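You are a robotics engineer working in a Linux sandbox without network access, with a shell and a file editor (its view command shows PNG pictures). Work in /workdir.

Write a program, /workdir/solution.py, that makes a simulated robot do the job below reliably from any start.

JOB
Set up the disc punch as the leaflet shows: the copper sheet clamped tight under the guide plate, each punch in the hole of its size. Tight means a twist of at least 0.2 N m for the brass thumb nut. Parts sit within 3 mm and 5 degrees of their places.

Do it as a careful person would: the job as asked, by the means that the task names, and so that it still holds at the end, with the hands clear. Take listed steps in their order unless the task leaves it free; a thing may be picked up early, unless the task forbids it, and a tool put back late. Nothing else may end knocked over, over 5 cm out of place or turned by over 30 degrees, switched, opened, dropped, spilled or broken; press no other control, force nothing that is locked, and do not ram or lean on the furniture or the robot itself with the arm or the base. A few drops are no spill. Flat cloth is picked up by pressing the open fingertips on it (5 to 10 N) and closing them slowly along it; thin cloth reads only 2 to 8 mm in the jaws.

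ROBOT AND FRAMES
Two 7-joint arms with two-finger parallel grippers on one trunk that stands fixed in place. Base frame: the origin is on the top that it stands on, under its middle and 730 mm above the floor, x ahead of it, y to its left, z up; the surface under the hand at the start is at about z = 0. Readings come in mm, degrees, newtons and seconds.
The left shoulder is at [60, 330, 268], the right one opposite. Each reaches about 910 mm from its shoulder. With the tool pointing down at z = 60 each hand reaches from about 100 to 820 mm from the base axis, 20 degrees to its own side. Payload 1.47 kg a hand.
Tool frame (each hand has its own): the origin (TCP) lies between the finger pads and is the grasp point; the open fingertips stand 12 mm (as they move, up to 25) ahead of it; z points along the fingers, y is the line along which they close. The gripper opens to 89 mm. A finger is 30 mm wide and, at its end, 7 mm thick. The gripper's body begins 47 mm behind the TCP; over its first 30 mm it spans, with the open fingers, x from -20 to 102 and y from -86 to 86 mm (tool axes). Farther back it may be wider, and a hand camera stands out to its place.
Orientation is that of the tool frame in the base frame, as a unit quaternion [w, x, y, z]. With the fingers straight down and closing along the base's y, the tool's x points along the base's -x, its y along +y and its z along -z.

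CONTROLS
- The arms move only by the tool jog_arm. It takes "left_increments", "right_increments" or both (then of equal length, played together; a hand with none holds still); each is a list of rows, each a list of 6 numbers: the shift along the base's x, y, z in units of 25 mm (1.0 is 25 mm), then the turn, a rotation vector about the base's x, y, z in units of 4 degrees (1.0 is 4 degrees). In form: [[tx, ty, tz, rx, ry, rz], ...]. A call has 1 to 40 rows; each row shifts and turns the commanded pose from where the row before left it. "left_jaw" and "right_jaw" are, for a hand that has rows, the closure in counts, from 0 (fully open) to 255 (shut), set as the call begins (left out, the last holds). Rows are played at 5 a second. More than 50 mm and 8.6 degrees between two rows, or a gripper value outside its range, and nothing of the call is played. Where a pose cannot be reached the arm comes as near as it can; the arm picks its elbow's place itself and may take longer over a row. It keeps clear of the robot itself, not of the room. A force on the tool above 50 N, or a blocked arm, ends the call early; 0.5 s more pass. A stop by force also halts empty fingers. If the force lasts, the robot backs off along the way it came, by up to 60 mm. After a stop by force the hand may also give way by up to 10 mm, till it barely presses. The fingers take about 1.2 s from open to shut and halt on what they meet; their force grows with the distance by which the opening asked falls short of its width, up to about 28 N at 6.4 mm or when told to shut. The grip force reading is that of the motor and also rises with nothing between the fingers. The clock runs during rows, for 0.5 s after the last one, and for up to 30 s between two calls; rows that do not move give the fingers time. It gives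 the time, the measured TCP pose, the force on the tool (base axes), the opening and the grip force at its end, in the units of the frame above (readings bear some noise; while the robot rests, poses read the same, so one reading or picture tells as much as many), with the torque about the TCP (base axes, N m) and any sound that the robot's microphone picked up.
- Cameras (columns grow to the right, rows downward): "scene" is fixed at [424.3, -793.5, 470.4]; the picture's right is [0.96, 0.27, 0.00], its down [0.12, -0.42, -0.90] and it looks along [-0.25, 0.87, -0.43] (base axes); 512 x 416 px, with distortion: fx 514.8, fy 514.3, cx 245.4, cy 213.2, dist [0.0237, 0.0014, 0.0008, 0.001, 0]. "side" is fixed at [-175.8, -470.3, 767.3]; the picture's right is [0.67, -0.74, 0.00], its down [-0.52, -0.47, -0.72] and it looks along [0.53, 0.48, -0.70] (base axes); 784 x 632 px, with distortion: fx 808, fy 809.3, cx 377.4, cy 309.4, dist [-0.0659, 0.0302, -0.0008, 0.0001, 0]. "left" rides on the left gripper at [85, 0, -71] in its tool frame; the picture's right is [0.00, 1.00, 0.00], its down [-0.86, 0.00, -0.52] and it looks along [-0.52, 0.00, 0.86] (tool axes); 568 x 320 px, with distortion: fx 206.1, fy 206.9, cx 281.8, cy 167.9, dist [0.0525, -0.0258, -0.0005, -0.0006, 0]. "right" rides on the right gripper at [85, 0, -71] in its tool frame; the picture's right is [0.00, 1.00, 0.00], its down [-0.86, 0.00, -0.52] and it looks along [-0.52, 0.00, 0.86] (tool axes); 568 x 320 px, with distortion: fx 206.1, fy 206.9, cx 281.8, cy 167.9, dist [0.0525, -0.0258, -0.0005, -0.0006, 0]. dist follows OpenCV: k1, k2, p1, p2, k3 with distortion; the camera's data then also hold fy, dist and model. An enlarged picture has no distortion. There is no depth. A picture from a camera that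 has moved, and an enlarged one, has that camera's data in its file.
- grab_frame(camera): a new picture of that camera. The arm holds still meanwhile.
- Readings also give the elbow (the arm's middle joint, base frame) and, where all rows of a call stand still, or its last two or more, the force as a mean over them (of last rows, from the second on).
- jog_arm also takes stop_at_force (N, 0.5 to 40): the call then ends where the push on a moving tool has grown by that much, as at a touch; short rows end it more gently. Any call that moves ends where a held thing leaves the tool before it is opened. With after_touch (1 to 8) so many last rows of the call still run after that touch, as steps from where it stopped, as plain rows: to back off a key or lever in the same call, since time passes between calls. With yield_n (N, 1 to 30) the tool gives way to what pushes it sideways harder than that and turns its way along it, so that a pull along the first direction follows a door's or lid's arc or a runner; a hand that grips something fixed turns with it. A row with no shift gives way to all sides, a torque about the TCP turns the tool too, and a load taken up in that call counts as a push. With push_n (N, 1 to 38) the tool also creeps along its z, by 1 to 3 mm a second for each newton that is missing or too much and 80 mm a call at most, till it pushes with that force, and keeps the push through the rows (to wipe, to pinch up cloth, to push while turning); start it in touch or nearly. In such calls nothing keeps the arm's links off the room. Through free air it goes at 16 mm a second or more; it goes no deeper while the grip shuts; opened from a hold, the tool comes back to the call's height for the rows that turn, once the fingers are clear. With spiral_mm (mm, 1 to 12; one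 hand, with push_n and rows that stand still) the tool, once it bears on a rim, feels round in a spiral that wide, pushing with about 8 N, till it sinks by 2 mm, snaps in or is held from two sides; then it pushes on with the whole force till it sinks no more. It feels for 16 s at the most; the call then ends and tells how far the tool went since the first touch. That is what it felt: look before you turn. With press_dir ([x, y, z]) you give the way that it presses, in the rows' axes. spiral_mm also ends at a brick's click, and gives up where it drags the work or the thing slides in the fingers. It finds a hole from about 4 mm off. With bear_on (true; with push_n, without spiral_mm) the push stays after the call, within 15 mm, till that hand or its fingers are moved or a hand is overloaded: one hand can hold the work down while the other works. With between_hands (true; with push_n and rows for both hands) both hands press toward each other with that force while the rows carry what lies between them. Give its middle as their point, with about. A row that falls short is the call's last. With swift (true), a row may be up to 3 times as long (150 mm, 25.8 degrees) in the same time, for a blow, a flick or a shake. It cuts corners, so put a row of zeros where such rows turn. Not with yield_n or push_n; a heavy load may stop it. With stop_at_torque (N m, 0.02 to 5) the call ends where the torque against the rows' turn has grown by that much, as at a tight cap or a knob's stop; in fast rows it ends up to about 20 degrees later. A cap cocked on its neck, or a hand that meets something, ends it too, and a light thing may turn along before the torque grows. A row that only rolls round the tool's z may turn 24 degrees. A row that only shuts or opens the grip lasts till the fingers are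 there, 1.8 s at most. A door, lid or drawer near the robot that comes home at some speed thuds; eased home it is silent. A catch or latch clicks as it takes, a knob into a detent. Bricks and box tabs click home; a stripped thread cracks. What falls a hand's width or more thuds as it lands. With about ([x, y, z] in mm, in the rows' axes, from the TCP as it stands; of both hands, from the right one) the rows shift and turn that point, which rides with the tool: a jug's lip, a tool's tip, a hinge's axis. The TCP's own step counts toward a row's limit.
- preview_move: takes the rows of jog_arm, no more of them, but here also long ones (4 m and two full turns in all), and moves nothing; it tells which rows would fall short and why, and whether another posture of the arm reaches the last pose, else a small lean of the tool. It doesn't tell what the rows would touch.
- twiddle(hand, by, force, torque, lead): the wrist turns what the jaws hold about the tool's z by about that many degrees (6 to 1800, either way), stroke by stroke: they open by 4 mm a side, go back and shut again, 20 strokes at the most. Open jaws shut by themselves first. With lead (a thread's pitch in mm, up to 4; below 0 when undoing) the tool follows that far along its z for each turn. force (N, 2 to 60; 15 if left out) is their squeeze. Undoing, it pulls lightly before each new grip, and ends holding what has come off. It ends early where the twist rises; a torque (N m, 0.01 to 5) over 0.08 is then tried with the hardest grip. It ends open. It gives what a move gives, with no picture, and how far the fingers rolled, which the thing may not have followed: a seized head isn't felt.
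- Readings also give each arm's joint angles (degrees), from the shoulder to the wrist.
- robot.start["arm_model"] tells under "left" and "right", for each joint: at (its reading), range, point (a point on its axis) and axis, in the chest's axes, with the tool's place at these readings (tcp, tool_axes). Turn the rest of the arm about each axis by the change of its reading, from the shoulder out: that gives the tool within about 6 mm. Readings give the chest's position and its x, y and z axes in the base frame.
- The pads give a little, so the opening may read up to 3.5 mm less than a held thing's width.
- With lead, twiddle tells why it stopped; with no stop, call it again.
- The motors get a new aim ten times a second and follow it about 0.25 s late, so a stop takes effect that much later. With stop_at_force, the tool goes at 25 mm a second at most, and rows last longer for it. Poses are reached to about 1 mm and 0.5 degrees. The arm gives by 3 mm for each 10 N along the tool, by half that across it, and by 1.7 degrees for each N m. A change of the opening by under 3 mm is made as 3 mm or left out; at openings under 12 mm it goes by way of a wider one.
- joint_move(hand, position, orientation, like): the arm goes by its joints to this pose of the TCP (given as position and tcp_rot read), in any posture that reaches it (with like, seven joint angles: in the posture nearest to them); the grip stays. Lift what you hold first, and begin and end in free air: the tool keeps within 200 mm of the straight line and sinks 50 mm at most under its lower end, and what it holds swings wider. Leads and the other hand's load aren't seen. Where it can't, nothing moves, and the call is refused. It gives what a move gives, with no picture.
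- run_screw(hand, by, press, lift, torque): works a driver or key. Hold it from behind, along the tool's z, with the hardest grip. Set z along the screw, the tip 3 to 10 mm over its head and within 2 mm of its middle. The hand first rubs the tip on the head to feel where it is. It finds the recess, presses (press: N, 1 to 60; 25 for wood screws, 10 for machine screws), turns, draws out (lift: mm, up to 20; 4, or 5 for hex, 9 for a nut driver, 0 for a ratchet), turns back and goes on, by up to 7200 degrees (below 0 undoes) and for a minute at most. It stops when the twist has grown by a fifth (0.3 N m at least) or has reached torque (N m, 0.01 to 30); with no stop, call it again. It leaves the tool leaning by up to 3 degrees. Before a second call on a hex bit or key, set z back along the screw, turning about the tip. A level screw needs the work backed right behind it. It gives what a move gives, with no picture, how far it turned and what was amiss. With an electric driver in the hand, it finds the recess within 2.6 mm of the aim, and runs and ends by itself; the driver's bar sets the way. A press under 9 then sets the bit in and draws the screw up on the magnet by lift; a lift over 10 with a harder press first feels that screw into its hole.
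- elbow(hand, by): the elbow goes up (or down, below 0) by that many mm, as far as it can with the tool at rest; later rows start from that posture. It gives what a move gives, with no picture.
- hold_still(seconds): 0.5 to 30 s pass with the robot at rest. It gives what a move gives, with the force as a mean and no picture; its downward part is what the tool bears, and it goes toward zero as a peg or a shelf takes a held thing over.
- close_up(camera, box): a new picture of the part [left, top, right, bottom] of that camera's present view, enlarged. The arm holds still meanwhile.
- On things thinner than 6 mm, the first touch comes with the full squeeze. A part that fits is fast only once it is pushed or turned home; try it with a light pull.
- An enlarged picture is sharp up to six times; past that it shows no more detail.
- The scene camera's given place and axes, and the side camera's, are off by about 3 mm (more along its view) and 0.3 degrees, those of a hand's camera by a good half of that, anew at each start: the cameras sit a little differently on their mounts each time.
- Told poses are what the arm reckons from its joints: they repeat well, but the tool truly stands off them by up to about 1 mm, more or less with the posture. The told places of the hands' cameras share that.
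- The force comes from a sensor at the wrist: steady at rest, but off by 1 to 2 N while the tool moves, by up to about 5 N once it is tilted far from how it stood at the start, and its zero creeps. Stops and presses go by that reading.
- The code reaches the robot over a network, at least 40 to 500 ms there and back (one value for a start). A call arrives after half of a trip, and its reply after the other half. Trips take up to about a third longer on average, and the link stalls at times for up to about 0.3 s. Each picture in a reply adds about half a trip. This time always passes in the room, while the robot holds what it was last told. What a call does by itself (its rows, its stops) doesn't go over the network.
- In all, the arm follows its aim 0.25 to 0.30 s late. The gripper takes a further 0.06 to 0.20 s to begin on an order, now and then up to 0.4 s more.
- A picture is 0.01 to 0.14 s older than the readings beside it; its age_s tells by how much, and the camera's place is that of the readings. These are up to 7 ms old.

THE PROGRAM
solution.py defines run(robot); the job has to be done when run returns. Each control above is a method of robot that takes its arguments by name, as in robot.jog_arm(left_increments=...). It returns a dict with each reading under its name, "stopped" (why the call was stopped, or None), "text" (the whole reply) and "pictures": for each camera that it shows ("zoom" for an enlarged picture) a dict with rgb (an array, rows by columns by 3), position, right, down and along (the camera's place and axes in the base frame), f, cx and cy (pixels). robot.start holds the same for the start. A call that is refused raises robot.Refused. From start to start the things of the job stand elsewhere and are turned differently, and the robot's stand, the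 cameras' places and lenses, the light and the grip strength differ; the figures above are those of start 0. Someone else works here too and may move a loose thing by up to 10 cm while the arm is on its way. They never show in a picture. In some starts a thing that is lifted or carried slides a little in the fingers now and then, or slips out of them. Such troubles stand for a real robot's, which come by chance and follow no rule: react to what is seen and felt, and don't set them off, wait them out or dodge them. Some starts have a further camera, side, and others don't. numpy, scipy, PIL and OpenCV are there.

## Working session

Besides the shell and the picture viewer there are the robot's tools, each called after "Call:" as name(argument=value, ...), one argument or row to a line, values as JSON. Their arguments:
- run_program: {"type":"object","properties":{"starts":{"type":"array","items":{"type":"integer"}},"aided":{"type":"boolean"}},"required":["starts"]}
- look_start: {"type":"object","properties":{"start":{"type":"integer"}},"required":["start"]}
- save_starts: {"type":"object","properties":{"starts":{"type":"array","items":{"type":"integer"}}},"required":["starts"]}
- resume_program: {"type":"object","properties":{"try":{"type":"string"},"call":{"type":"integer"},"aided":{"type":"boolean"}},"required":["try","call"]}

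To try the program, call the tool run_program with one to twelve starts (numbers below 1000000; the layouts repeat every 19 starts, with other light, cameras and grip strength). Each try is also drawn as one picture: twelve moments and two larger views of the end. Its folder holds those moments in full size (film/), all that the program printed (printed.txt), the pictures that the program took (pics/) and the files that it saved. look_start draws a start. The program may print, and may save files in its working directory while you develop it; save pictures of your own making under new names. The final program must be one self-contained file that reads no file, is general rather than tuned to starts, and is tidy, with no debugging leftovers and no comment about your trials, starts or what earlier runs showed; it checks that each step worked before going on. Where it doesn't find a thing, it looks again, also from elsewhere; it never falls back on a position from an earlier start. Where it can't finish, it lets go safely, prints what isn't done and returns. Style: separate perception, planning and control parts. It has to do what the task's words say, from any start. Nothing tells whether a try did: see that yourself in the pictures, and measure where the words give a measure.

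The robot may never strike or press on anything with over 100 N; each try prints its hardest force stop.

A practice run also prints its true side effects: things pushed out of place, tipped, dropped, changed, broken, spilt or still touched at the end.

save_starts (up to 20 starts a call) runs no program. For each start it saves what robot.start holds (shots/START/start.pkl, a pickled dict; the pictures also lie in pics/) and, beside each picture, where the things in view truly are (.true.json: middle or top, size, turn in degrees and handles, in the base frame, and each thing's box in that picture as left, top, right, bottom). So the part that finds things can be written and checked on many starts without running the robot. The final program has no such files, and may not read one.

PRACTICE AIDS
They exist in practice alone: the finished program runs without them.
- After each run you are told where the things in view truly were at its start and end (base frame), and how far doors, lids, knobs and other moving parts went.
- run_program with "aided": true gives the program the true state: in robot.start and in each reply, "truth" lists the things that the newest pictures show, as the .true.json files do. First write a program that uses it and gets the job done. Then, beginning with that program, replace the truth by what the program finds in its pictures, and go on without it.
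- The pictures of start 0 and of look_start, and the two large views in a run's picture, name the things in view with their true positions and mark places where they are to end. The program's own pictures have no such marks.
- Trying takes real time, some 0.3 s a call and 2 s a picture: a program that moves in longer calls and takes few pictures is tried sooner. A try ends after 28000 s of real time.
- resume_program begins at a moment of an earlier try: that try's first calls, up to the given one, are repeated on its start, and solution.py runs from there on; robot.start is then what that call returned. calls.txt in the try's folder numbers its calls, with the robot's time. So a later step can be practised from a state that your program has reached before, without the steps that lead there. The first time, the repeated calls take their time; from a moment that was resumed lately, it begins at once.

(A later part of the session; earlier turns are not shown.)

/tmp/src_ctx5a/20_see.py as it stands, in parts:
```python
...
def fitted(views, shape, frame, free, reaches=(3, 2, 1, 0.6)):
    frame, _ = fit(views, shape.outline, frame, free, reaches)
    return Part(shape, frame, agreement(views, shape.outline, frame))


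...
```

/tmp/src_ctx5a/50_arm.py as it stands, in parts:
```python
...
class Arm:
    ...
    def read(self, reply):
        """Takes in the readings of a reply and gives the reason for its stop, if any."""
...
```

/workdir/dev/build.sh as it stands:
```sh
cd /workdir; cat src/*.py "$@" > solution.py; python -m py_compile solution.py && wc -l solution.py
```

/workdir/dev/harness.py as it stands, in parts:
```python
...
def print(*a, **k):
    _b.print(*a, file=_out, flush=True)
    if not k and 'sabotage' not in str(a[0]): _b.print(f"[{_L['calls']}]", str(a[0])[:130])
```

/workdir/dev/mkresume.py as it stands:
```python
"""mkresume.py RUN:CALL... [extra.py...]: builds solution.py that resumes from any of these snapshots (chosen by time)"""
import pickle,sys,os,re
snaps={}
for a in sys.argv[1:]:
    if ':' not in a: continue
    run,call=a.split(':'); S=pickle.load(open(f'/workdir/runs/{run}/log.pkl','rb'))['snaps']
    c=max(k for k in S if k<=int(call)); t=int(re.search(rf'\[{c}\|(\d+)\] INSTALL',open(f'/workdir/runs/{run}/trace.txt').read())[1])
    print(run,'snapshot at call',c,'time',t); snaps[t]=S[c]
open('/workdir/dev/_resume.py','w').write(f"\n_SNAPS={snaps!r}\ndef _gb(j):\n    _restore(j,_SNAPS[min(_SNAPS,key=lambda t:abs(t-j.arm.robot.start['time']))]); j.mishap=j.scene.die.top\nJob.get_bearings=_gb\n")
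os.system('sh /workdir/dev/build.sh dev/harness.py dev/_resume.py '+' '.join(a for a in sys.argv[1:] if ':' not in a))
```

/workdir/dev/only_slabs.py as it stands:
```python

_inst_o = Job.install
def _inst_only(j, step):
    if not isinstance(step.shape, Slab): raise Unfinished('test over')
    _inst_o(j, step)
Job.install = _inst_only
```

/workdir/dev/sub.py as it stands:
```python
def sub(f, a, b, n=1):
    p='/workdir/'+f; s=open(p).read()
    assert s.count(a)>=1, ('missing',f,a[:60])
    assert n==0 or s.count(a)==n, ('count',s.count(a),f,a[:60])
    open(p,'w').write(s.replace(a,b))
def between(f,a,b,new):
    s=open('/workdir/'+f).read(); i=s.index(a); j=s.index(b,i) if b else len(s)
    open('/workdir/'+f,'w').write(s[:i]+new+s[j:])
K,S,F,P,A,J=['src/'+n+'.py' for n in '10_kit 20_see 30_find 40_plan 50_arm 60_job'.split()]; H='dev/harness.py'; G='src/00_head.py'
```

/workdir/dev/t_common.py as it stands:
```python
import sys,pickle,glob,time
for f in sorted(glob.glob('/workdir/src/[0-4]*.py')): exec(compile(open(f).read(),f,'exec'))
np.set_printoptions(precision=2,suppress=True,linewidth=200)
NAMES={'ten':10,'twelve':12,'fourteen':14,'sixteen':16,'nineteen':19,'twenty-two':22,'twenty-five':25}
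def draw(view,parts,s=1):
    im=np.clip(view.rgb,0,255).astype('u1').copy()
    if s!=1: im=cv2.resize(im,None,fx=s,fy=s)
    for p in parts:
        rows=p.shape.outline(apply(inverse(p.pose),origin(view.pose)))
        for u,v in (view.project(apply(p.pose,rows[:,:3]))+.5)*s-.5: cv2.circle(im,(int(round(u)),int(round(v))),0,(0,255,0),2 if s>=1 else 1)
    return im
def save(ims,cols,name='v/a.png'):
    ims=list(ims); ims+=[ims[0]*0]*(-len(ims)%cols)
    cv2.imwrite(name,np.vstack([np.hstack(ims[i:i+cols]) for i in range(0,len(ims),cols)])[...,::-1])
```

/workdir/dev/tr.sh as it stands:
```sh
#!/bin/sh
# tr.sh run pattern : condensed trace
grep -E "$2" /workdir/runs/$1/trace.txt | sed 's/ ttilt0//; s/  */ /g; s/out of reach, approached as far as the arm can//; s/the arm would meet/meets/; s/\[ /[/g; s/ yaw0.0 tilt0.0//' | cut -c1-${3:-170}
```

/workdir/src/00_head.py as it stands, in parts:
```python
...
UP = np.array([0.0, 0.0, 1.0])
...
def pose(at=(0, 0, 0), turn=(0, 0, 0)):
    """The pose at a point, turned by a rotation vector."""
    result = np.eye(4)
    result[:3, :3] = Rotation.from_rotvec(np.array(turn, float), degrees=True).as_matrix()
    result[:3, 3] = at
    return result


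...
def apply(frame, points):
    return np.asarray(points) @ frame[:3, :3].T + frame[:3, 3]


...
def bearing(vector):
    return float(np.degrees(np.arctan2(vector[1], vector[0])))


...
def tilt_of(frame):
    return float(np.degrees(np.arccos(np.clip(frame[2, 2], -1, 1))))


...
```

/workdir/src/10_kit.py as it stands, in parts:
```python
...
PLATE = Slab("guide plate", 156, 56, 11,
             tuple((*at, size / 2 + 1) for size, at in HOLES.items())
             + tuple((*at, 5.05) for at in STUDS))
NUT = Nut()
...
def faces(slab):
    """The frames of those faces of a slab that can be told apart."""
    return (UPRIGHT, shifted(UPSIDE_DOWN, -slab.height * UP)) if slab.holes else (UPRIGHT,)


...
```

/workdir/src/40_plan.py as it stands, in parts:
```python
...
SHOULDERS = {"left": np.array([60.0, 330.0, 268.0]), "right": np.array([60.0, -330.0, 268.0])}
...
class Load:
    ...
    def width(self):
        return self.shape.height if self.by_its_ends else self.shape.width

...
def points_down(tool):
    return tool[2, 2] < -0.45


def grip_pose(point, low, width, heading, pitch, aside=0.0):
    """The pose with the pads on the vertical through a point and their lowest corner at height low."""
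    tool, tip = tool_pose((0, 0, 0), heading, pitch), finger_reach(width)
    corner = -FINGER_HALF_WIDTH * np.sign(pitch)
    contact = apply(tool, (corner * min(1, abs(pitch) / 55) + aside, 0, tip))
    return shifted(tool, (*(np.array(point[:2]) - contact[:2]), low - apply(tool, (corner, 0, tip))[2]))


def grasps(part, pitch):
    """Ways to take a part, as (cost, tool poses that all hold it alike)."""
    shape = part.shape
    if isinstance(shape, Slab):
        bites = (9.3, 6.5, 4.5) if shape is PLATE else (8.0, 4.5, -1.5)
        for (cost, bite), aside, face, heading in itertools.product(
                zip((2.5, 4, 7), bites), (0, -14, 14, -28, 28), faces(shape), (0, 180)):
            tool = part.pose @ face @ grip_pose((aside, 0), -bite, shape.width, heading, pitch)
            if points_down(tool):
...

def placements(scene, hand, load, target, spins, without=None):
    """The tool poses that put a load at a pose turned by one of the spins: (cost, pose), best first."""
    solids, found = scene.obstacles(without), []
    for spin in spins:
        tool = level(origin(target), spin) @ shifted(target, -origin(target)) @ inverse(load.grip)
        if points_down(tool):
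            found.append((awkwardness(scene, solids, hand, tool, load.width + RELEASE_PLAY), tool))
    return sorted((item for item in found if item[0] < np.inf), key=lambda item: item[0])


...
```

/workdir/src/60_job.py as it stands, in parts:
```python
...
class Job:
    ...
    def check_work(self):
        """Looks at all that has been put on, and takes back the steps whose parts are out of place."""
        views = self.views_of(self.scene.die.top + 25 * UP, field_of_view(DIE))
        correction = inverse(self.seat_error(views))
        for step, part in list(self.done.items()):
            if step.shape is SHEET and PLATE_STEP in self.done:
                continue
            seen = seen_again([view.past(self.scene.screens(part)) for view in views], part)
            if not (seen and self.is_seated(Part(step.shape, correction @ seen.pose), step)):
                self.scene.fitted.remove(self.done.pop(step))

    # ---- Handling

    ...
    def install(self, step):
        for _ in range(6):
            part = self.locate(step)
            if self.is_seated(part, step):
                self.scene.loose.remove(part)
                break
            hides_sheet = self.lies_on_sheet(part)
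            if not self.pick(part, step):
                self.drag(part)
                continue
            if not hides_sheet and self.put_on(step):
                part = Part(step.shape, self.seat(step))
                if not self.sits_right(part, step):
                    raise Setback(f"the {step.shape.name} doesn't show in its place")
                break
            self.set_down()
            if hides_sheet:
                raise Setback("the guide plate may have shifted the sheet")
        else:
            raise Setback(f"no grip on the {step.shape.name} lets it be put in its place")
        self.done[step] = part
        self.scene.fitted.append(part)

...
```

Call:
resume_program(
  try="025_start0",
  call=220,
  aided=true,
)

```text
start 0: the program ran to its end; ended at 491 s after 51 calls; force stops 0; side effects: none; picture: runs/030_start0/film.png
truly, at the start (base frame, mm): copper sheet middle [225.0, 176.0, 17.0], turned -111.0 degrees; guide plate middle [318.0, 140.0, 21.0], turned -111.0 degrees; ten millimetre punch middle [283.0, -295.0, 35.0], turned -102.0 degrees; twelve millimetre punch middle [267.0, -365.0, 35.0], turned -102.0 degrees; fourteen millimetre punch middle [275.0, -330.0, 35.0], turned -102.0 degrees; sixteen millimetre punch middle [199.0, -30.0, 30.0], turned -5.0 degrees; nineteen millimetre punch middle [227.0, -77.0, 30.0], turned -67.0 degrees; twenty-two millimetre punch middle [349.0, 20.0, 30.0], turned -137.0 degrees; twenty-five millimetre punch middle [402.0, -153.0, 30.0], turned 17.0 degrees; brass thumb nut middle [244.0, 17.0, 9.0], turned 138.0 degrees; brass thumb nut middle [402.0, 156.0, 9.0], turned -3.0 degrees; punch leaflet middle [532.0, -98.0, 133.0], turned -90.0 degrees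; punch stand middle [302.0, -318.0, 10.0], turned -102.0 degrees; plate rest middle [271.0, 158.0, 8.0], turned -111.0 degrees; blue barrel bead middle [325.0, 303.0, 9.0], turned -90.0 degrees; green round bead middle [263.0, 302.0, 8.0], turned -90.0 degrees
truly, at the end (base frame, mm): copper sheet middle [318.0, -98.0, 27.0], turned -90.0 degrees; guide plate middle [298.0, 78.0, 22.0], turned -112.0 degrees; ten millimetre punch middle [283.0, -295.0, 35.0], turned -102.0 degrees; twelve millimetre punch middle [267.0, -365.0, 35.0], turned -102.0 degrees; fourteen millimetre punch middle [275.0, -330.0, 35.0], turned -102.0 degrees; sixteen millimetre punch middle [199.0, -30.0, 30.0], turned -5.0 degrees; nineteen millimetre punch middle [227.0, -77.0, 30.0], turned -67.0 degrees; twenty-two millimetre punch middle [349.0, 20.0, 30.0], turned -137.0 degrees; twenty-five millimetre punch middle [402.0, -153.0, 30.0], turned 17.0 degrees; brass thumb nut middle [239.0, 17.0, 9.0], turned 150.0 degrees; brass thumb nut middle [402.0, 156.0, 9.0], turned -3.0 degrees; punch leaflet middle [532.0, -98.0, 133.0], turned -90.0 degrees; blue t-shirt middle [288.0, -598.0, 27.0], its own corners (two of the hem, then the upper outer ends) [[337.0, -543.0, 39.0], [338.0, -694.0, 6.0], [192.0, -613.0, 5.0], [320.0, -524.0, 31.0]], the middle of its top edge [333.0, -532.0, 6.0], 25% lying open; plate rest middle [267.0, 160.0, 8.0], turned -111.0 degrees; shirt tray middle [190.0, -606.0, 20.0], turned -90.0 degrees; purple t-shirt middle [97.0, -615.0, 24.0], its own corners (two of the hem, then the upper outer ends) [[52.0, -593.0, 5.0], [84.0, -597.0, 6.0], [35.0, -584.0, 7.0], [127.0, -669.0, 5.0]], the middle of its top edge [104.0, -546.0, 6.0], 28% lying open
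Traceback (most recent call last):
  File "solution.py", line 1988, in run
    try: _run(_Robot(robot))
         ~~~~^^^^^^^^^^^^^^^
  File "solution.py", line 1893, in run
    job.work()
    ~~~~~~~~^^
  File "solution.py", line 1863, in work
    self.install(step)
    ~~~~~~~~~~~~^^^^^^
  File "solution.py", line 2007, in _inst_only
    _inst_o(j, step)
    ~~~~~~~^^^^^^^^^
  File "solution.py", line 1982, in _inst
    _L['job'].arm.robot.hold_still(seconds=0.5); _snap(j); _say('INSTALL', step.shape.name); return _install(j, step, *a, **k)
                                                                                                    ~~~~~~~~^^^^^^^^^^^^^^^^^^
  File "solution.py", line 1794, in install
    part = self.locate(step)
  File "solution.py", line 1604, in locate
    part = self.inspect(guess, LIKELY)
TypeError: Job.inspect() takes 2 positional arguments but 3 were given
[51] cpu 17s
```

Call:
resume_program(
  try="025_start4",
  call=169,
  aided=true,
)

```text
start 4: the program ran to its end; ended at 358 s after 1 calls; force stops 0; side effects: none; picture: runs/031_start4/film.png
truly, at the start (base frame, mm): copper sheet middle [184.0, 202.0, 17.0], turned -122.0 degrees; guide plate middle [269.0, 150.0, 21.0], turned -122.0 degrees; ten millimetre punch middle [297.0, -272.0, 35.0], turned -80.0 degrees; twelve millimetre punch middle [310.0, -342.0, 35.0], turned -80.0 degrees; fourteen millimetre punch middle [304.0, -307.0, 35.0], turned -80.0 degrees; sixteen millimetre punch middle [173.0, 54.0, 30.0], turned -75.0 degrees; nineteen millimetre punch middle [400.0, -65.0, 30.0], turned -77.0 degrees; twenty-two millimetre punch middle [104.0, -28.0, 30.0], turned -32.0 degrees; twenty-five millimetre punch middle [197.0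, -126.0, 30.0], turned 25.0 degrees; brass thumb nut middle [134.0, -108.0, 9.0], turned -103.0 degrees; brass thumb nut middle [377.0, 81.0, 9.0], turned -116.0 degrees; punch leaflet middle [531.0, -32.0, 133.0], turned -91.0 degrees; punch stand middle [324.0, -285.0, 10.0], turned -80.0 degrees; plate rest middle [227.0, 176.0, 8.0], turned -122.0 degrees; blue barrel bead middle [325.0, 353.0, 9.0], turned -90.0 degrees; green round bead middle [263.0, 352.0, 8.0], turned -90.0 degrees
truly, at the end (base frame, mm): copper sheet middle [318.0, -49.0, 27.0], turned 90.0 degrees; guide plate middle [307.0, 25.0, 32.0], turned -110.0 degrees; ten millimetre punch middle [297.0, -272.0, 35.0], turned -80.0 degrees; twelve millimetre punch middle [310.0, -342.0, 35.0], turned -80.0 degrees; fourteen millimetre punch middle [304.0, -307.0, 35.0], turned -80.0 degrees; sixteen millimetre punch middle [173.0, 54.0, 30.0], turned -75.0 degrees; nineteen millimetre punch middle [400.0, -65.0, 30.0], turned -77.0 degrees; twenty-two millimetre punch middle [104.0, -28.0, 30.0], turned -32.0 degrees; twenty-five millimetre punch middle [197.0, -126.0, 30.0], turned 25.0 degrees; brass thumb nut middle [134.0, -108.0, 9.0], turned -103.0 degrees; brass thumb nut middle [377.0, 81.0, 9.0], turned -116.0 degrees; punch leaflet middle [531.0, -32.0, 133.0], turned -91.0 degrees; blue t-shirt middle [288.0, -548.0, 27.0], its own corners (two of the hem, then the upper outer ends) [[337.0, -493.0, 39.0], [338.0, -644.0, 6.0], [192.0, -563.0, 5.0], [320.0, -474.0, 31.0]], the middle of its top edge [333.0, -482.0, 6.0], 25% lying open; punch stand middle [324.0, -285.0, 10.0], turned -80.0 degrees; shirt tray middle [190.0, -556.0, 20.0], turned -90.0 degrees; purple t-shirt middle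 [97.0, -565.0, 24.0], its own corners (two of the hem, then the upper outer ends) [[52.0, -543.0, 5.0], [84.0, -547.0, 6.0], [35.0, -534.0, 7.0], [127.0, -619.0, 5.0]], the middle of its top edge [104.0, -496.0, 6.0], 28% lying open
Traceback (most recent call last):
  File "solution.py", line 1988, in run
    try: _run(_Robot(robot))
         ~~~~^^^^^^^^^^^^^^^
  File "solution.py", line 1893, in run
    job.work()
    ~~~~~~~~^^
  File "solution.py", line 1863, in work
    self.install(step)
    ~~~~~~~~~~~~^^^^^^
  File "solution.py", line 2007, in _inst_only
    _inst_o(j, step)
    ~~~~~~~^^^^^^^^^
  File "solution.py", line 1982, in _inst
    _L['job'].arm.robot.hold_still(seconds=0.5); _snap(j); _say('INSTALL', step.shape.name); return _install(j, step, *a, **k)
                                                                                                    ~~~~~~~~^^^^^^^^^^^^^^^^^^
  File "solution.py", line 1794, in install
    part = self.locate(step)
  File "solution.py", line 1604, in locate
    part = self.inspect(guess, LIKELY)
TypeError: Job.inspect() takes 2 positional arguments but 3 were given
[1] cpu 0s
```

```bash
cd /workdir && cat > dev/tc.sh <<'EOF'
#!/bin/sh
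# tc.sh run [pattern] [width]: condensed trace, previews folded
/workdir/dev/tr.sh $1 "${2:-.}" ${3:-125} | grep -v "elbow\|work_error" | awk '{if($0 ~ /preview/){n++} else {if(n>0)print "  (" n " previews)"; n=0; print}}'
EOF
chmod +x dev/tc.sh; for r in 029_start18 030_start0 031_start4; do echo == $r; dev/tc.sh $r | head -34; done
```

```text
== 029_start18
[1|461] INSTALL guide plate
cpu 0s
== 030_start0
[1|394] INSTALL guide plate
[51|490] identify #0 [300.1 81.6 20. ] -> guide plate [298.6 78.4 15.9] yaw-111.6 tilt178.9 q0.75 err[0.6 0.5 -0.6] ttilt179
[51|490] count_parts #1 thumb:0.84 thumb:0.62 16 mm:0.87 12 mm:0.75 22 mm:0.74 19 mm:0.71 14 mm:0.66 25 mm:0.66 10 mm:0.64 gu
cpu 17s
== 031_start4
[1|357] INSTALL guide plate
cpu 0s
```

```bash
cd /workdir && sed -i 's/self.inspect(guess, LIKELY)/self.inspect(guess)/' src/60_job.py && cat > dev/lint.py <<'EOF'
"""crude static checks on src: undefined names, unused definitions, call arity, long lines"""
import ast,glob,builtins,re,symtable
src=''.join(open(f).read() for f in sorted(glob.glob('/workdir/src/*.py'))); tree=ast.parse(src); lines=src.split('\n')
top=symtable.symtable(src,'s','exec'); G={s.get_name() for s in top.get_symbols() if s.is_assigned() or s.is_imported()}|set(dir(builtins))
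def walk(t):
    for s in t.get_symbols():
        if s.is_global() and s.is_referenced() and s.get_name() not in G: print('undefined',s.get_name(),'in',t.get_name())
    for c in t.get_children(): walk(c)
walk(top)
defs={}
for n in ast.walk(tree):
    if isinstance(n,ast.FunctionDef):
        a=[x.arg for x in n.args.args]; a=a[1:] if a[:1] in(['self'],['cls']) else a
        defs.setdefault(n.name,[]).append((a,len(n.args.defaults),n.args.vararg,n.args.kwarg))
        used={x.id for x in ast.walk(n) if isinstance(x,ast.Name) and isinstance(x.ctx,ast.Load)}
        for x in set(a)|{x.id for x in ast.walk(n) if isinstance(x,ast.Name) and isinstance(x.ctx,ast.Store)}:
            if x not in used and x!='_': print('unused variable',x,'in',n.name)
for n in ast.walk(tree):
    if isinstance(n,ast.Call):
        name=n.func.id if isinstance(n.func,ast.Name) else getattr(n.func,'attr','')
        if name in defs and not any(isinstance(a,ast.Starred) for a in n.args) and not ast.unparse(n.func).startswith(('np.','cv2.','self.robot.')):
            kw=[k.arg for k in n.keywords if k.arg]
            if not any((v or len(n.args)<=len(a)) and all(k in a or w for k in kw) and all(x in kw for x in a[len(n.args):len(a)-d]) for a,d,v,w in defs[name]) and name!='block':
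                print('arity',n.lineno,lines[n.lineno-1].strip())
for name in list(defs)+[g for g in G-set(dir(builtins))]:
    if len(re.findall(rf'\b{name}\b',src))<2 and name not in('run','__init__'): print('unused',name)
print(len(lines),'lines;',sum(len(l)>110 for l in lines),'over 110; longest',max(map(len,lines)))
EOF
python dev/lint.py; python dev/mkresume.py 025_start18:225 025_start0:220 025_start4:169 dev/only_slabs.py
```

```text
undefined self in top
1901 lines; 7 over 110; longest 119
2008 solution.py
025_start18 snapshot at call 225 time 460
025_start0 snapshot at call 220 time 393
025_start4 snapshot at call 169 time 356
```

Call:
resume_program(
  try="025_start18",
  call=225,
  aided=true,
)

```text
start 18: the program ran to its end; ended at 1693 s after 545 calls; force stops 0; side effects: none; picture: runs/032_start18/film.png
truly, at the start (base frame, mm): copper sheet middle [335.0, 125.0, 17.0], turned -94.0 degrees; guide plate middle [434.0, 117.0, 21.0], turned -94.0 degrees; ten millimetre punch middle [313.0, -216.0, 35.0], turned -102.0 degrees; twelve millimetre punch middle [299.0, -286.0, 35.0], turned -102.0 degrees; fourteen millimetre punch middle [306.0, -251.0, 35.0], turned -102.0 degrees; sixteen millimetre punch middle [205.0, -341.0, 30.0], turned -39.0 degrees; nineteen millimetre punch middle [498.0, -364.0, 30.0], turned -112.0 degrees; twenty-two millimetre punch middle [556.0, -335.0, 30.0], turned -67.0 degrees; twenty-five millimetre punch middle [369.0, -75.0, 30.0], turned 113.0 degrees; brass thumb nut middle [273.0, -45.0, 9.0], turned 20.0 degrees; brass thumb nut middle [134.0, 22.0, 9.0], turned -59.0 degrees; punch leaflet middle [609.0, 1.0, 133.0], turned -97.0 degrees; plate rest middle [385.0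, 121.0, 8.0], turned -94.0 degrees; punch stand middle [333.0, -238.0, 10.0], turned -102.0 degrees; blue t-shirt middle [388.0, -548.0, 27.0], its own corners (two of the hem, then the upper outer ends) [[437.0, -493.0, 39.0], [438.0, -644.0, 6.0], [292.0, -563.0, 5.0], [420.0, -474.0, 31.0]], the middle of its top edge [433.0, -482.0, 6.0], 25% lying open; green round bead middle [363.0, 352.0, 8.0], turned -90.0 degrees
truly, at the end (base frame, mm): copper sheet middle [418.0, -48.0, 27.0], turned -90.0 degrees; guide plate middle [470.0, 24.0, 19.0], turned -66.0 degrees; ten millimetre punch middle [313.0, -216.0, 35.0], turned -102.0 degrees; twelve millimetre punch middle [299.0, -286.0, 35.0], turned -102.0 degrees; fourteen millimetre punch middle [306.0, -251.0, 35.0], turned -102.0 degrees; sixteen millimetre punch middle [205.0, -341.0, 30.0], turned -39.0 degrees; nineteen millimetre punch middle [498.0, -364.0, 30.0], turned -112.0 degrees; twenty-two millimetre punch middle [556.0, -335.0, 30.0], turned -67.0 degrees; twenty-five millimetre punch middle [369.0, -75.0, 30.0], turned 113.0 degrees; brass thumb nut middle [273.0, -45.0, 9.0], turned 20.0 degrees; brass thumb nut middle [134.0, 22.0, 9.0], turned -59.0 degrees; purple t-shirt middle [197.0, -565.0, 24.0], its own corners (two of the hem, then the upper outer ends) [[152.0, -543.0, 5.0], [184.0, -547.0, 6.0], [135.0, -534.0, 7.0], [227.0, -619.0, 5.0]], the middle of its top edge [204.0, -496.0, 6.0], 28% lying open; shirt tray middle [290.0, -556.0, 20.0], turned -90.0 degrees; gold end ball middle [290.0, 542.0, 7.0], turned -90.0 degrees; blue t-shirt middle [388.0, -548.0, 27.0], its own corners (two of the hem, then the upper outer ends) [[437.0, -493.0, 39.0], [438.0, -644.0, 6.0],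 [292.0, -563.0, 5.0], [420.0, -474.0, 31.0]], the middle of its top edge [433.0, -482.0, 6.0], 25% lying open; gold end ball middle [294.0, 484.0, 7.0], turned -90.0 degrees
[52] Setback: the guide plate left the fingers.
[214] Setback: the guide plate left the fingers.
[540] Stopped, since neither hand can get at the guide plate. Not done: put on the guide plate, put on the thumb nut, put on the thumb n
[545] cpu 179s
```

Call:
resume_program(
  try="025_start0",
  call=220,
  aided=true,
)

```text
start 0: the program ran to its end; ended at 676 s after 124 calls; force stops 0; side effects: none; picture: runs/033_start0/film.png
truly, at the start (base frame, mm): copper sheet middle [225.0, 176.0, 17.0], turned -111.0 degrees; guide plate middle [318.0, 140.0, 21.0], turned -111.0 degrees; ten millimetre punch middle [283.0, -295.0, 35.0], turned -102.0 degrees; twelve millimetre punch middle [267.0, -365.0, 35.0], turned -102.0 degrees; fourteen millimetre punch middle [275.0, -330.0, 35.0], turned -102.0 degrees; sixteen millimetre punch middle [199.0, -30.0, 30.0], turned -5.0 degrees; nineteen millimetre punch middle [227.0, -77.0, 30.0], turned -67.0 degrees; twenty-two millimetre punch middle [349.0, 20.0, 30.0], turned -137.0 degrees; twenty-five millimetre punch middle [402.0, -153.0, 30.0], turned 17.0 degrees; brass thumb nut middle [244.0, 17.0, 9.0], turned 138.0 degrees; brass thumb nut middle [402.0, 156.0, 9.0], turned -3.0 degrees; punch leaflet middle [532.0, -98.0, 133.0], turned -90.0 degrees; punch stand middle [302.0, -318.0, 10.0], turned -102.0 degrees; plate rest middle [271.0, 158.0, 8.0], turned -111.0 degrees; blue barrel bead middle [325.0, 303.0, 9.0], turned -90.0 degrees; green round bead middle [263.0, 302.0, 8.0], turned -90.0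 degrees
truly, at the end (base frame, mm): copper sheet middle [318.0, -98.0, 27.0], turned -90.0 degrees; guide plate middle [318.0, -98.0, 33.0], turned -90.0 degrees; ten millimetre punch middle [283.0, -295.0, 35.0], turned -102.0 degrees; twelve millimetre punch middle [267.0, -365.0, 35.0], turned -102.0 degrees; fourteen millimetre punch middle [275.0, -330.0, 35.0], turned -102.0 degrees; sixteen millimetre punch middle [199.0, -30.0, 30.0], turned -5.0 degrees; nineteen millimetre punch middle [227.0, -77.0, 30.0], turned -67.0 degrees; twenty-two millimetre punch middle [349.0, 20.0, 30.0], turned -137.0 degrees; twenty-five millimetre punch middle [402.0, -153.0, 30.0], turned 17.0 degrees; brass thumb nut middle [239.0, 17.0, 9.0], turned 150.0 degrees; brass thumb nut middle [402.0, 156.0, 9.0], turned -3.0 degrees; blue t-shirt middle [288.0, -598.0, 27.0], its own corners (two of the hem, then the upper outer ends) [[337.0, -543.0, 39.0], [338.0, -694.0, 6.0], [192.0, -613.0, 5.0], [320.0, -524.0, 31.0]], the middle of its top edge [333.0, -532.0, 6.0], 25% lying open; pendant bar middle [343.0, 638.0, 53.0], turned -90.0 degrees; pendant bar middle [343.0, 686.0, 53.0], turned -90.0 degrees; shirt tray middle [190.0, -606.0, 20.0], turned -90.0 degrees; gold end ball middle [190.0, 492.0, 7.0], turned -90.0 degrees
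[120] Stopped, since test over. Not done: put on the thumb nut, put on the thumb nut, put on the 25 mm punch, put on the 22 mm punch, pu
[124] cpu 31s
```

```bash
cd /workdir && for r in 032_start18 033_start0; do echo == $r; dev/tc.sh $r | head -34; done
```

```text
== 032_start18
[1|461] INSTALL guide plate
[13|487] identify #0 [471.3 47. 27. ] -> guide plate [474. 49.2 16.3] yaw-85.3 tilt10.8 q0.69 err[-0.1 2.1 0.9] ttilt10
[25|536] drag guide plate [483. 83. 16.3] yaw-85.3 tilt10.8 q0.69 [479.2 90.4 89.5] h-15 p-35
[38|566] identify #1 [483. 83. 16.3] -> guide plate [479.1 81. 16.1] yaw-83.1 tilt9.0 q0.71 err[-0.8 2. 0.7] ttilt8
[43|588] follow_up #2 d[-0.5 -1.6 -1. ] q0.63 err[-1.3 0.4 -0.3] ttilt8
[49|600] grip True left guide plate [478.6 110.7 36.2] h-81 p-24 w56.1 f25.2
Setback: the guide plate left the fingers.
[102|711] identify #3 [495. 55. 11.] -> guide plate [494.6 54.5 11. ] yaw-89.7 tilt0.0 q0.79 err[-0.4 1.5 -0.5]
[102|711] count_parts #4 thumb:0.79 thumb:0.77 16 mm:0.91 22 mm:0.86 19 mm:0.84 12 mm:0.75 25 mm:0.71 10 mm:0.70 14 mm:0.69 g
[111|724] check_work #6 co:0.65/2.1 done 0
[112|726] INSTALL copper sheet
[163|834] identify #7 [495. 55. 11.] -> guide plate [494.8 54.6 11. ] yaw-89.7 tilt0.0 q0.80 err[-0.2 1.6 -0.5]
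[163|834] count_parts #8 coppe:0.91 thumb:0.78 thumb:0.75 16 mm:0.94 22 mm:0.90 19 mm:0.86 12 mm:0.77 10 mm:0.75 14 mm:0.73 2
[172|847] identify #9 [420. -50. 17.] -> copper sheet [415.9 -48.7 25.7] yaw91.1 tilt2.1 q0.76 err[0.9 1.4 -1.8]
[173|849] INSTALL guide plate
[182|863] identify #10 [494.8 54.6 11. ] -> guide plate [494.6 54.5 11. ] yaw-89.7 tilt0.0 q0.79 err[-0.4 1.5 -0.5]
[189|891] drag guide plate [477.1 84.8 11. ] yaw-89.7 tilt0.0 q0.79 [470.4 77.7 85.9] h-150 p45
[200|912] identify #11 [477.1 84.8 11. ] -> guide plate [478.8 78.6 11. ] yaw-83.7 tilt0.0 q0.66 err[-0.2 1.6 -0.5]
[205|933] follow_up #12 d[-1.2 -1.6 -1.6] q0.71 err[-1.4 0. -2.1]
[211|946] grip True left guide plate [475.2 107.6 31. ] h-84 p-25 w56.1 f25.8
Setback: the guide plate left the fingers.
[262|1046] identify #13 [356.8 -280.8 29. ] -> None 
[271|1068] identify #14 [354. -199.1 29. ] -> None 
[280|1092] identify #15 [359.1 -291.8 11. ] -> None 
[280|1092] count_parts #16 thumb:0.78 thumb:0.76 16 mm:0.91 22 mm:0.87 19 mm:0.83 12 mm:0.78 10 mm:0.71 14 mm:0.69 25 mm:0.68
[289|1114] check_work #18 co:0.70/2.9 done 0
[290|1116] INSTALL copper sheet
[341|1226] identify #19 [356.8 -280.8 29. ] -> None 
[350|1249] identify #20 [356.8 -280.8 38. ] -> None 
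[350|1249] count_parts #21 coppe:0.90 thumb:0.78 thumb:0.75 16 mm:0.93 22 mm:0.88 19 mm:0.86 12 mm:0.77 10 mm:0.76 14 mm:0.73
[359|1272] identify #22 [417.5 -50. 17. ] -> copper sheet [415.5 -50.2 27. ] yaw90.9 tilt0.0 q0.75 err[0.5 -0.2 -0.5]
[368|1300] follow_up #23 d[-1.1 0.1 -0. ] q0.95 err[-0.6 -0.1 -0.5]
[374|1313] grip True left copper sheet [417.2 -36.4 42.6] h91 p0 w58.0 f7.5
[378|1317] grip_seen #24 [13.7 0. 14.3] d[0.3 0.3 0.8] turn0.0 q0.91 err[-0.2 -0.2 0.3]
== 033_start0
[1|394] INSTALL guide plate
[51|490] identify #0 [300.1 81.6 20. ] -> guide plate [298.7 78.3 16. ] yaw-111.6 tilt179.1 q0.74 err[0.6 0.4 -0.5] ttilt179
[51|490] count_parts #1 thumb:0.83 thumb:0.64 16 mm:0.90 12 mm:0.76 22 mm:0.75 19 mm:0.71 14 mm:0.67 25 mm:0.66 10 mm:0.63 gu
[60|511] identify #2 [298.7 78.3 16. ] -> guide plate [298.6 78.6 15.7] yaw-111.6 tilt179.1 q0.75 err[0.6 0.6 -0.8] ttilt179
[65|528] follow_up #3 d[-0.6 -1.1 -0.3] q0.67 err[0. -0.5 -1.1] ttilt179
[70|537] grip True left guide plate [300.2 82.4 43.6] h-112 p-36 w56.1 f27.9
[75|555] grip_seen #4 [12. 0. 26.] d[-0.4 0. -0.4] turn-0.0 q0.54 err[-0.6 0.1 -1.3] ttilt90
[77|561] touch gap 7.1 [-1.0, -0.5, -3.9] was [-1.4, 0.4, -5.5] stopped in row 14 (lef
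[79|565] set_down guide plate [138.4 -158.3 77.2] yaw-169.3 tilt89.8 q0.00
[88|578] identify #5 [138.4 -158.3 77.2] -> guide plate [138.3 -159. 78. ] yaw10.3 tilt90.2 q0.68 err[-0.4 -0.4 0.1] ttilt90
  (2 previews)
[98|615] follow_up #6 d[0.1 0.6 -0.5] q0.42 err[-0.3 0.1 -0.5] ttilt90
[104|626] grip True right guide plate [121.2 -153.3 83.8] h-15 p-45 w56.1 f27.9
[110|645] grip_seen #7 [-7.6 0. 16.7] d[-1. 0.1 0.1] turn0.0 q0.70 err[-0. -0.3 -0.5] ttilt1
[115|655] touch gap 13.9 [0.3, 1.0, -4.6] was [0.1, 0.6, -6.3] stopped in row 23 (rig
[116|655] grip_seen #9 [-8.7 0. 16.8] d[-0.2 0.2 -0.1] turn0.0 q0.68 err[-0.2 -0. -0.6] ttilt1
[117|659] jog_arm {} [318.0, -92.3, 55.6] 
[117|659] lower_into_seat True [318. -92.3 55.6] h90 p46 off[0.2 0.3 -0.4]
[120|664] seen_again #10 d[-0.1 0.1 -0.3] q0.77 experr[-0. -0.4 -0.5]
Stopped, since test over. Not done: put on the thumb nut, put on the thumb nut, put on the 25 mm punch, put on the 22 mm punc
cpu 31s
```

```bash
cd /workdir && dev/tc.sh 032_start18 | tail -n +35 | head -24; python dev/ev.py 032_start18 0.8 3 0 3 11
```

```text
[384|1331] lower_into_seat True [417.7 -33.7 42.9] h90 p0 off[-0.3 -0. 0.9]
[387|1335] seen_again #26 d[-0.5 0.7 -0.1] q0.96 experr[-0.2 0.3 -0.5]
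[388|1337] INSTALL guide plate
[436|1432] identify #27 [356.2 -283.3 29. ] -> None 
[445|1455] identify #28 [356.8 -280.8 38. ] -> None 
[445|1455] count_parts #29 thumb:0.78 thumb:0.76 16 mm:0.92 22 mm:0.88 19 mm:0.85 12 mm:0.77 10 mm:0.74 14 mm:0.73 25 mm:0.71
[491|1546] identify #30 [473.8 27. 20. ] -> guide plate [472.6 26.9 25.1] yaw-66.3 tilt33.1 q0.57 err[-0.1 1.7 1.5] ttilt32
[500|1566] identify #31 [476.1 28.1 11. ] -> guide plate [472.5 26.6 25. ] yaw-66.3 tilt33.1 q0.56 err[-0.2 1.4 1.4] ttilt32
[509|1585] identify #32 [473.8 27. 29. ] -> guide plate [472.7 26.7 24.9] yaw-66.3 tilt32.6 q0.57 err[-0.1 1.5 1.3] ttilt32
[522|1621] identify #33 [356.8 -280.8 29. ] -> None 
[531|1644] identify #34 [357.5 -278.4 38. ] -> None 
[531|1644] count_parts #35 thumb:0.80 thumb:0.72 22 mm:0.88 16 mm:0.87 19 mm:0.86 12 mm:0.76 10 mm:0.73 14 mm:0.72 25 mm:0.66
[540|1669] identify #36 [472.7 26.7 24.9] -> guide plate [473.1 25.1 24.5] yaw-66.4 tilt32.1 q0.68 err[0.4 -0.1 0.8] ttilt32
Stopped, since neither hand can get at the guide plate. Not done: put on the guide plate, put on the thumb nut, put on the th
cpu 179s
0 identify [0, 1, 2] guide plate 0.69
3 identify [18, 19, 20] guide plate 0.79
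11 identify [44, 45, 46] guide plate 0.66
```

View /workdir/v/a.png

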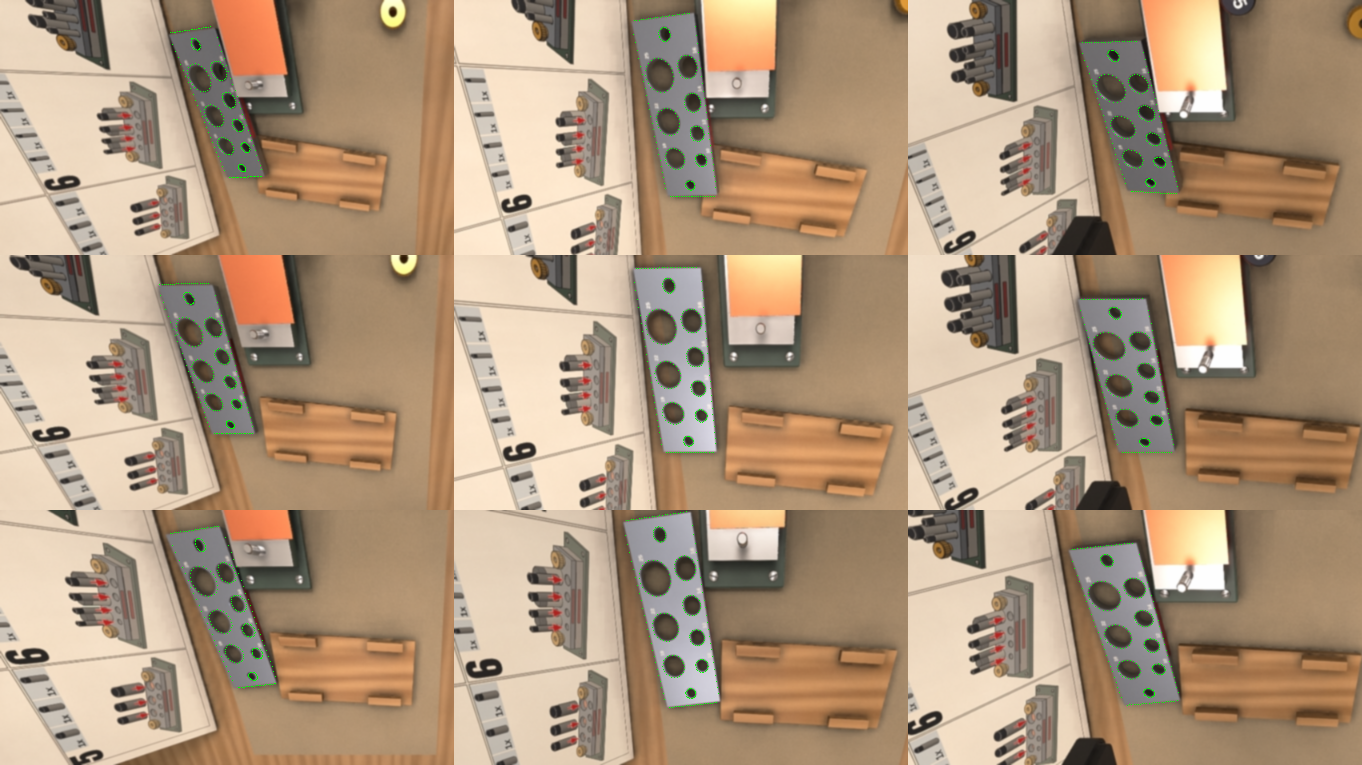

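```bash
cd /workdir && python - <<'EOF'
exec(open('/workdir/dev/sub.py').read())
between(P,'def grasps(part','def placements','''def slab_grasps(part, pitch):
    """Across the width. The less of the heavy plate the pads get, the nearer to its middle they have to be."""
    holds = ((9.3, 14), (6.5, 7), (4.5, 0)) if part.shape is PLATE else ((8.0, 28), (4.5, 28), (-1.5, 28))
    for cost, (bite, leeway) in zip((2.5, 4, 7), holds):
        asides = sorted(set(np.linspace(-leeway, leeway, 5)), key=abs)
        for aside, face, heading in itertools.product(asides, faces(part.shape), (0, 180)):
            tool = part.pose @ face @ grip_pose((aside, 0), -bite, part.shape.width, heading, pitch)
            if points_down(tool):
                yield cost + abs(aside) / 3, [tool]


def lying_grasps(part, pitch):
    """Across a round part's axis, or by its two ends."""
    shape, headings = part.shape, bearing(part.pose[:, 2]) + np.array([0, 180])
    depths = (NUT.head / 2,) if shape is NUT else (18, 6, 32, 48)
    for (cost, depth), bite, heading in itertools.product(enumerate(depths), (9, 3), headings):
        point = apply(part.pose, -depth * UP)
        low = max(point[2] - bite, part.bottom + 0.8)
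        yield cost + 6 / bite, [grip_pose(point, low, shape.width, heading, pitch)]
    if abs(tilt_of(part.pose) - 90) < 12 and abs(pitch) <= 30:
        low = part.bottom + shape.width / 4
        for aside, heading in itertools.product((0, -7, 7, -13, 13), headings + 90):
            yield 3 + abs(aside) / 8, [grip_pose(part.middle, low, shape.height, heading, pitch, aside)]


def standing_grasps(part, pitch):
    """Across a round part, from any side."""
    shape = part.shape
    outward = bearing(min((part.top - shoulder for shoulder in SHOULDERS.values()), key=length))
    holds = list(itertools.product((14.5, 7.5) if shape is NUT else (28, 20, 12), (0, -7, 7)))
    if shape is not NUT and abs(pitch) > 20:  # by the pads' foremost corner, which keeps the hand back
        holds.append((32, 10 * np.sign(pitch) + pitch / 7))
    for bite, aside in holds:
        low = part.bottom + shape.height - bite
        yield (70 / bite + abs(aside) / 8,
               [grip_pose(part.top, low, shape.width, outward + turn, pitch, aside) for turn in range(0, 360, 15)])


def grasps(part, pitch):
    """Ways to take a part, as (cost, tool poses that all hold it alike)."""
    if isinstance(part.shape, Slab):
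        return slab_grasps(part, pitch)
    return lying_grasps(part, pitch) if 8 < tilt_of(part.pose) < 172 else standing_grasps(part, pitch)


''')
sub(J,'''                self.scene.fitted.remove(self.done.pop(step))
''','''                self.scene.fitted.remove(self.done.pop(step))
                self.scene.loose += [seen] if seen else []
''')
sub(J,'''        for _ in range(6):
            part = self.locate''','''        for _ in range(9):
            part = self.locate''')
EOF
echo "_DROP=lambda i,rng: True; _SEED=1" > dev/_cfg.py; python dev/lint.py; sh dev/build.sh dev/harness.py dev/_cfg.py dev/sabot.py dev/only_slabs.py
```

```text
undefined self in top
1915 lines; 9 over 110; longest 119
2066 solution.py
```

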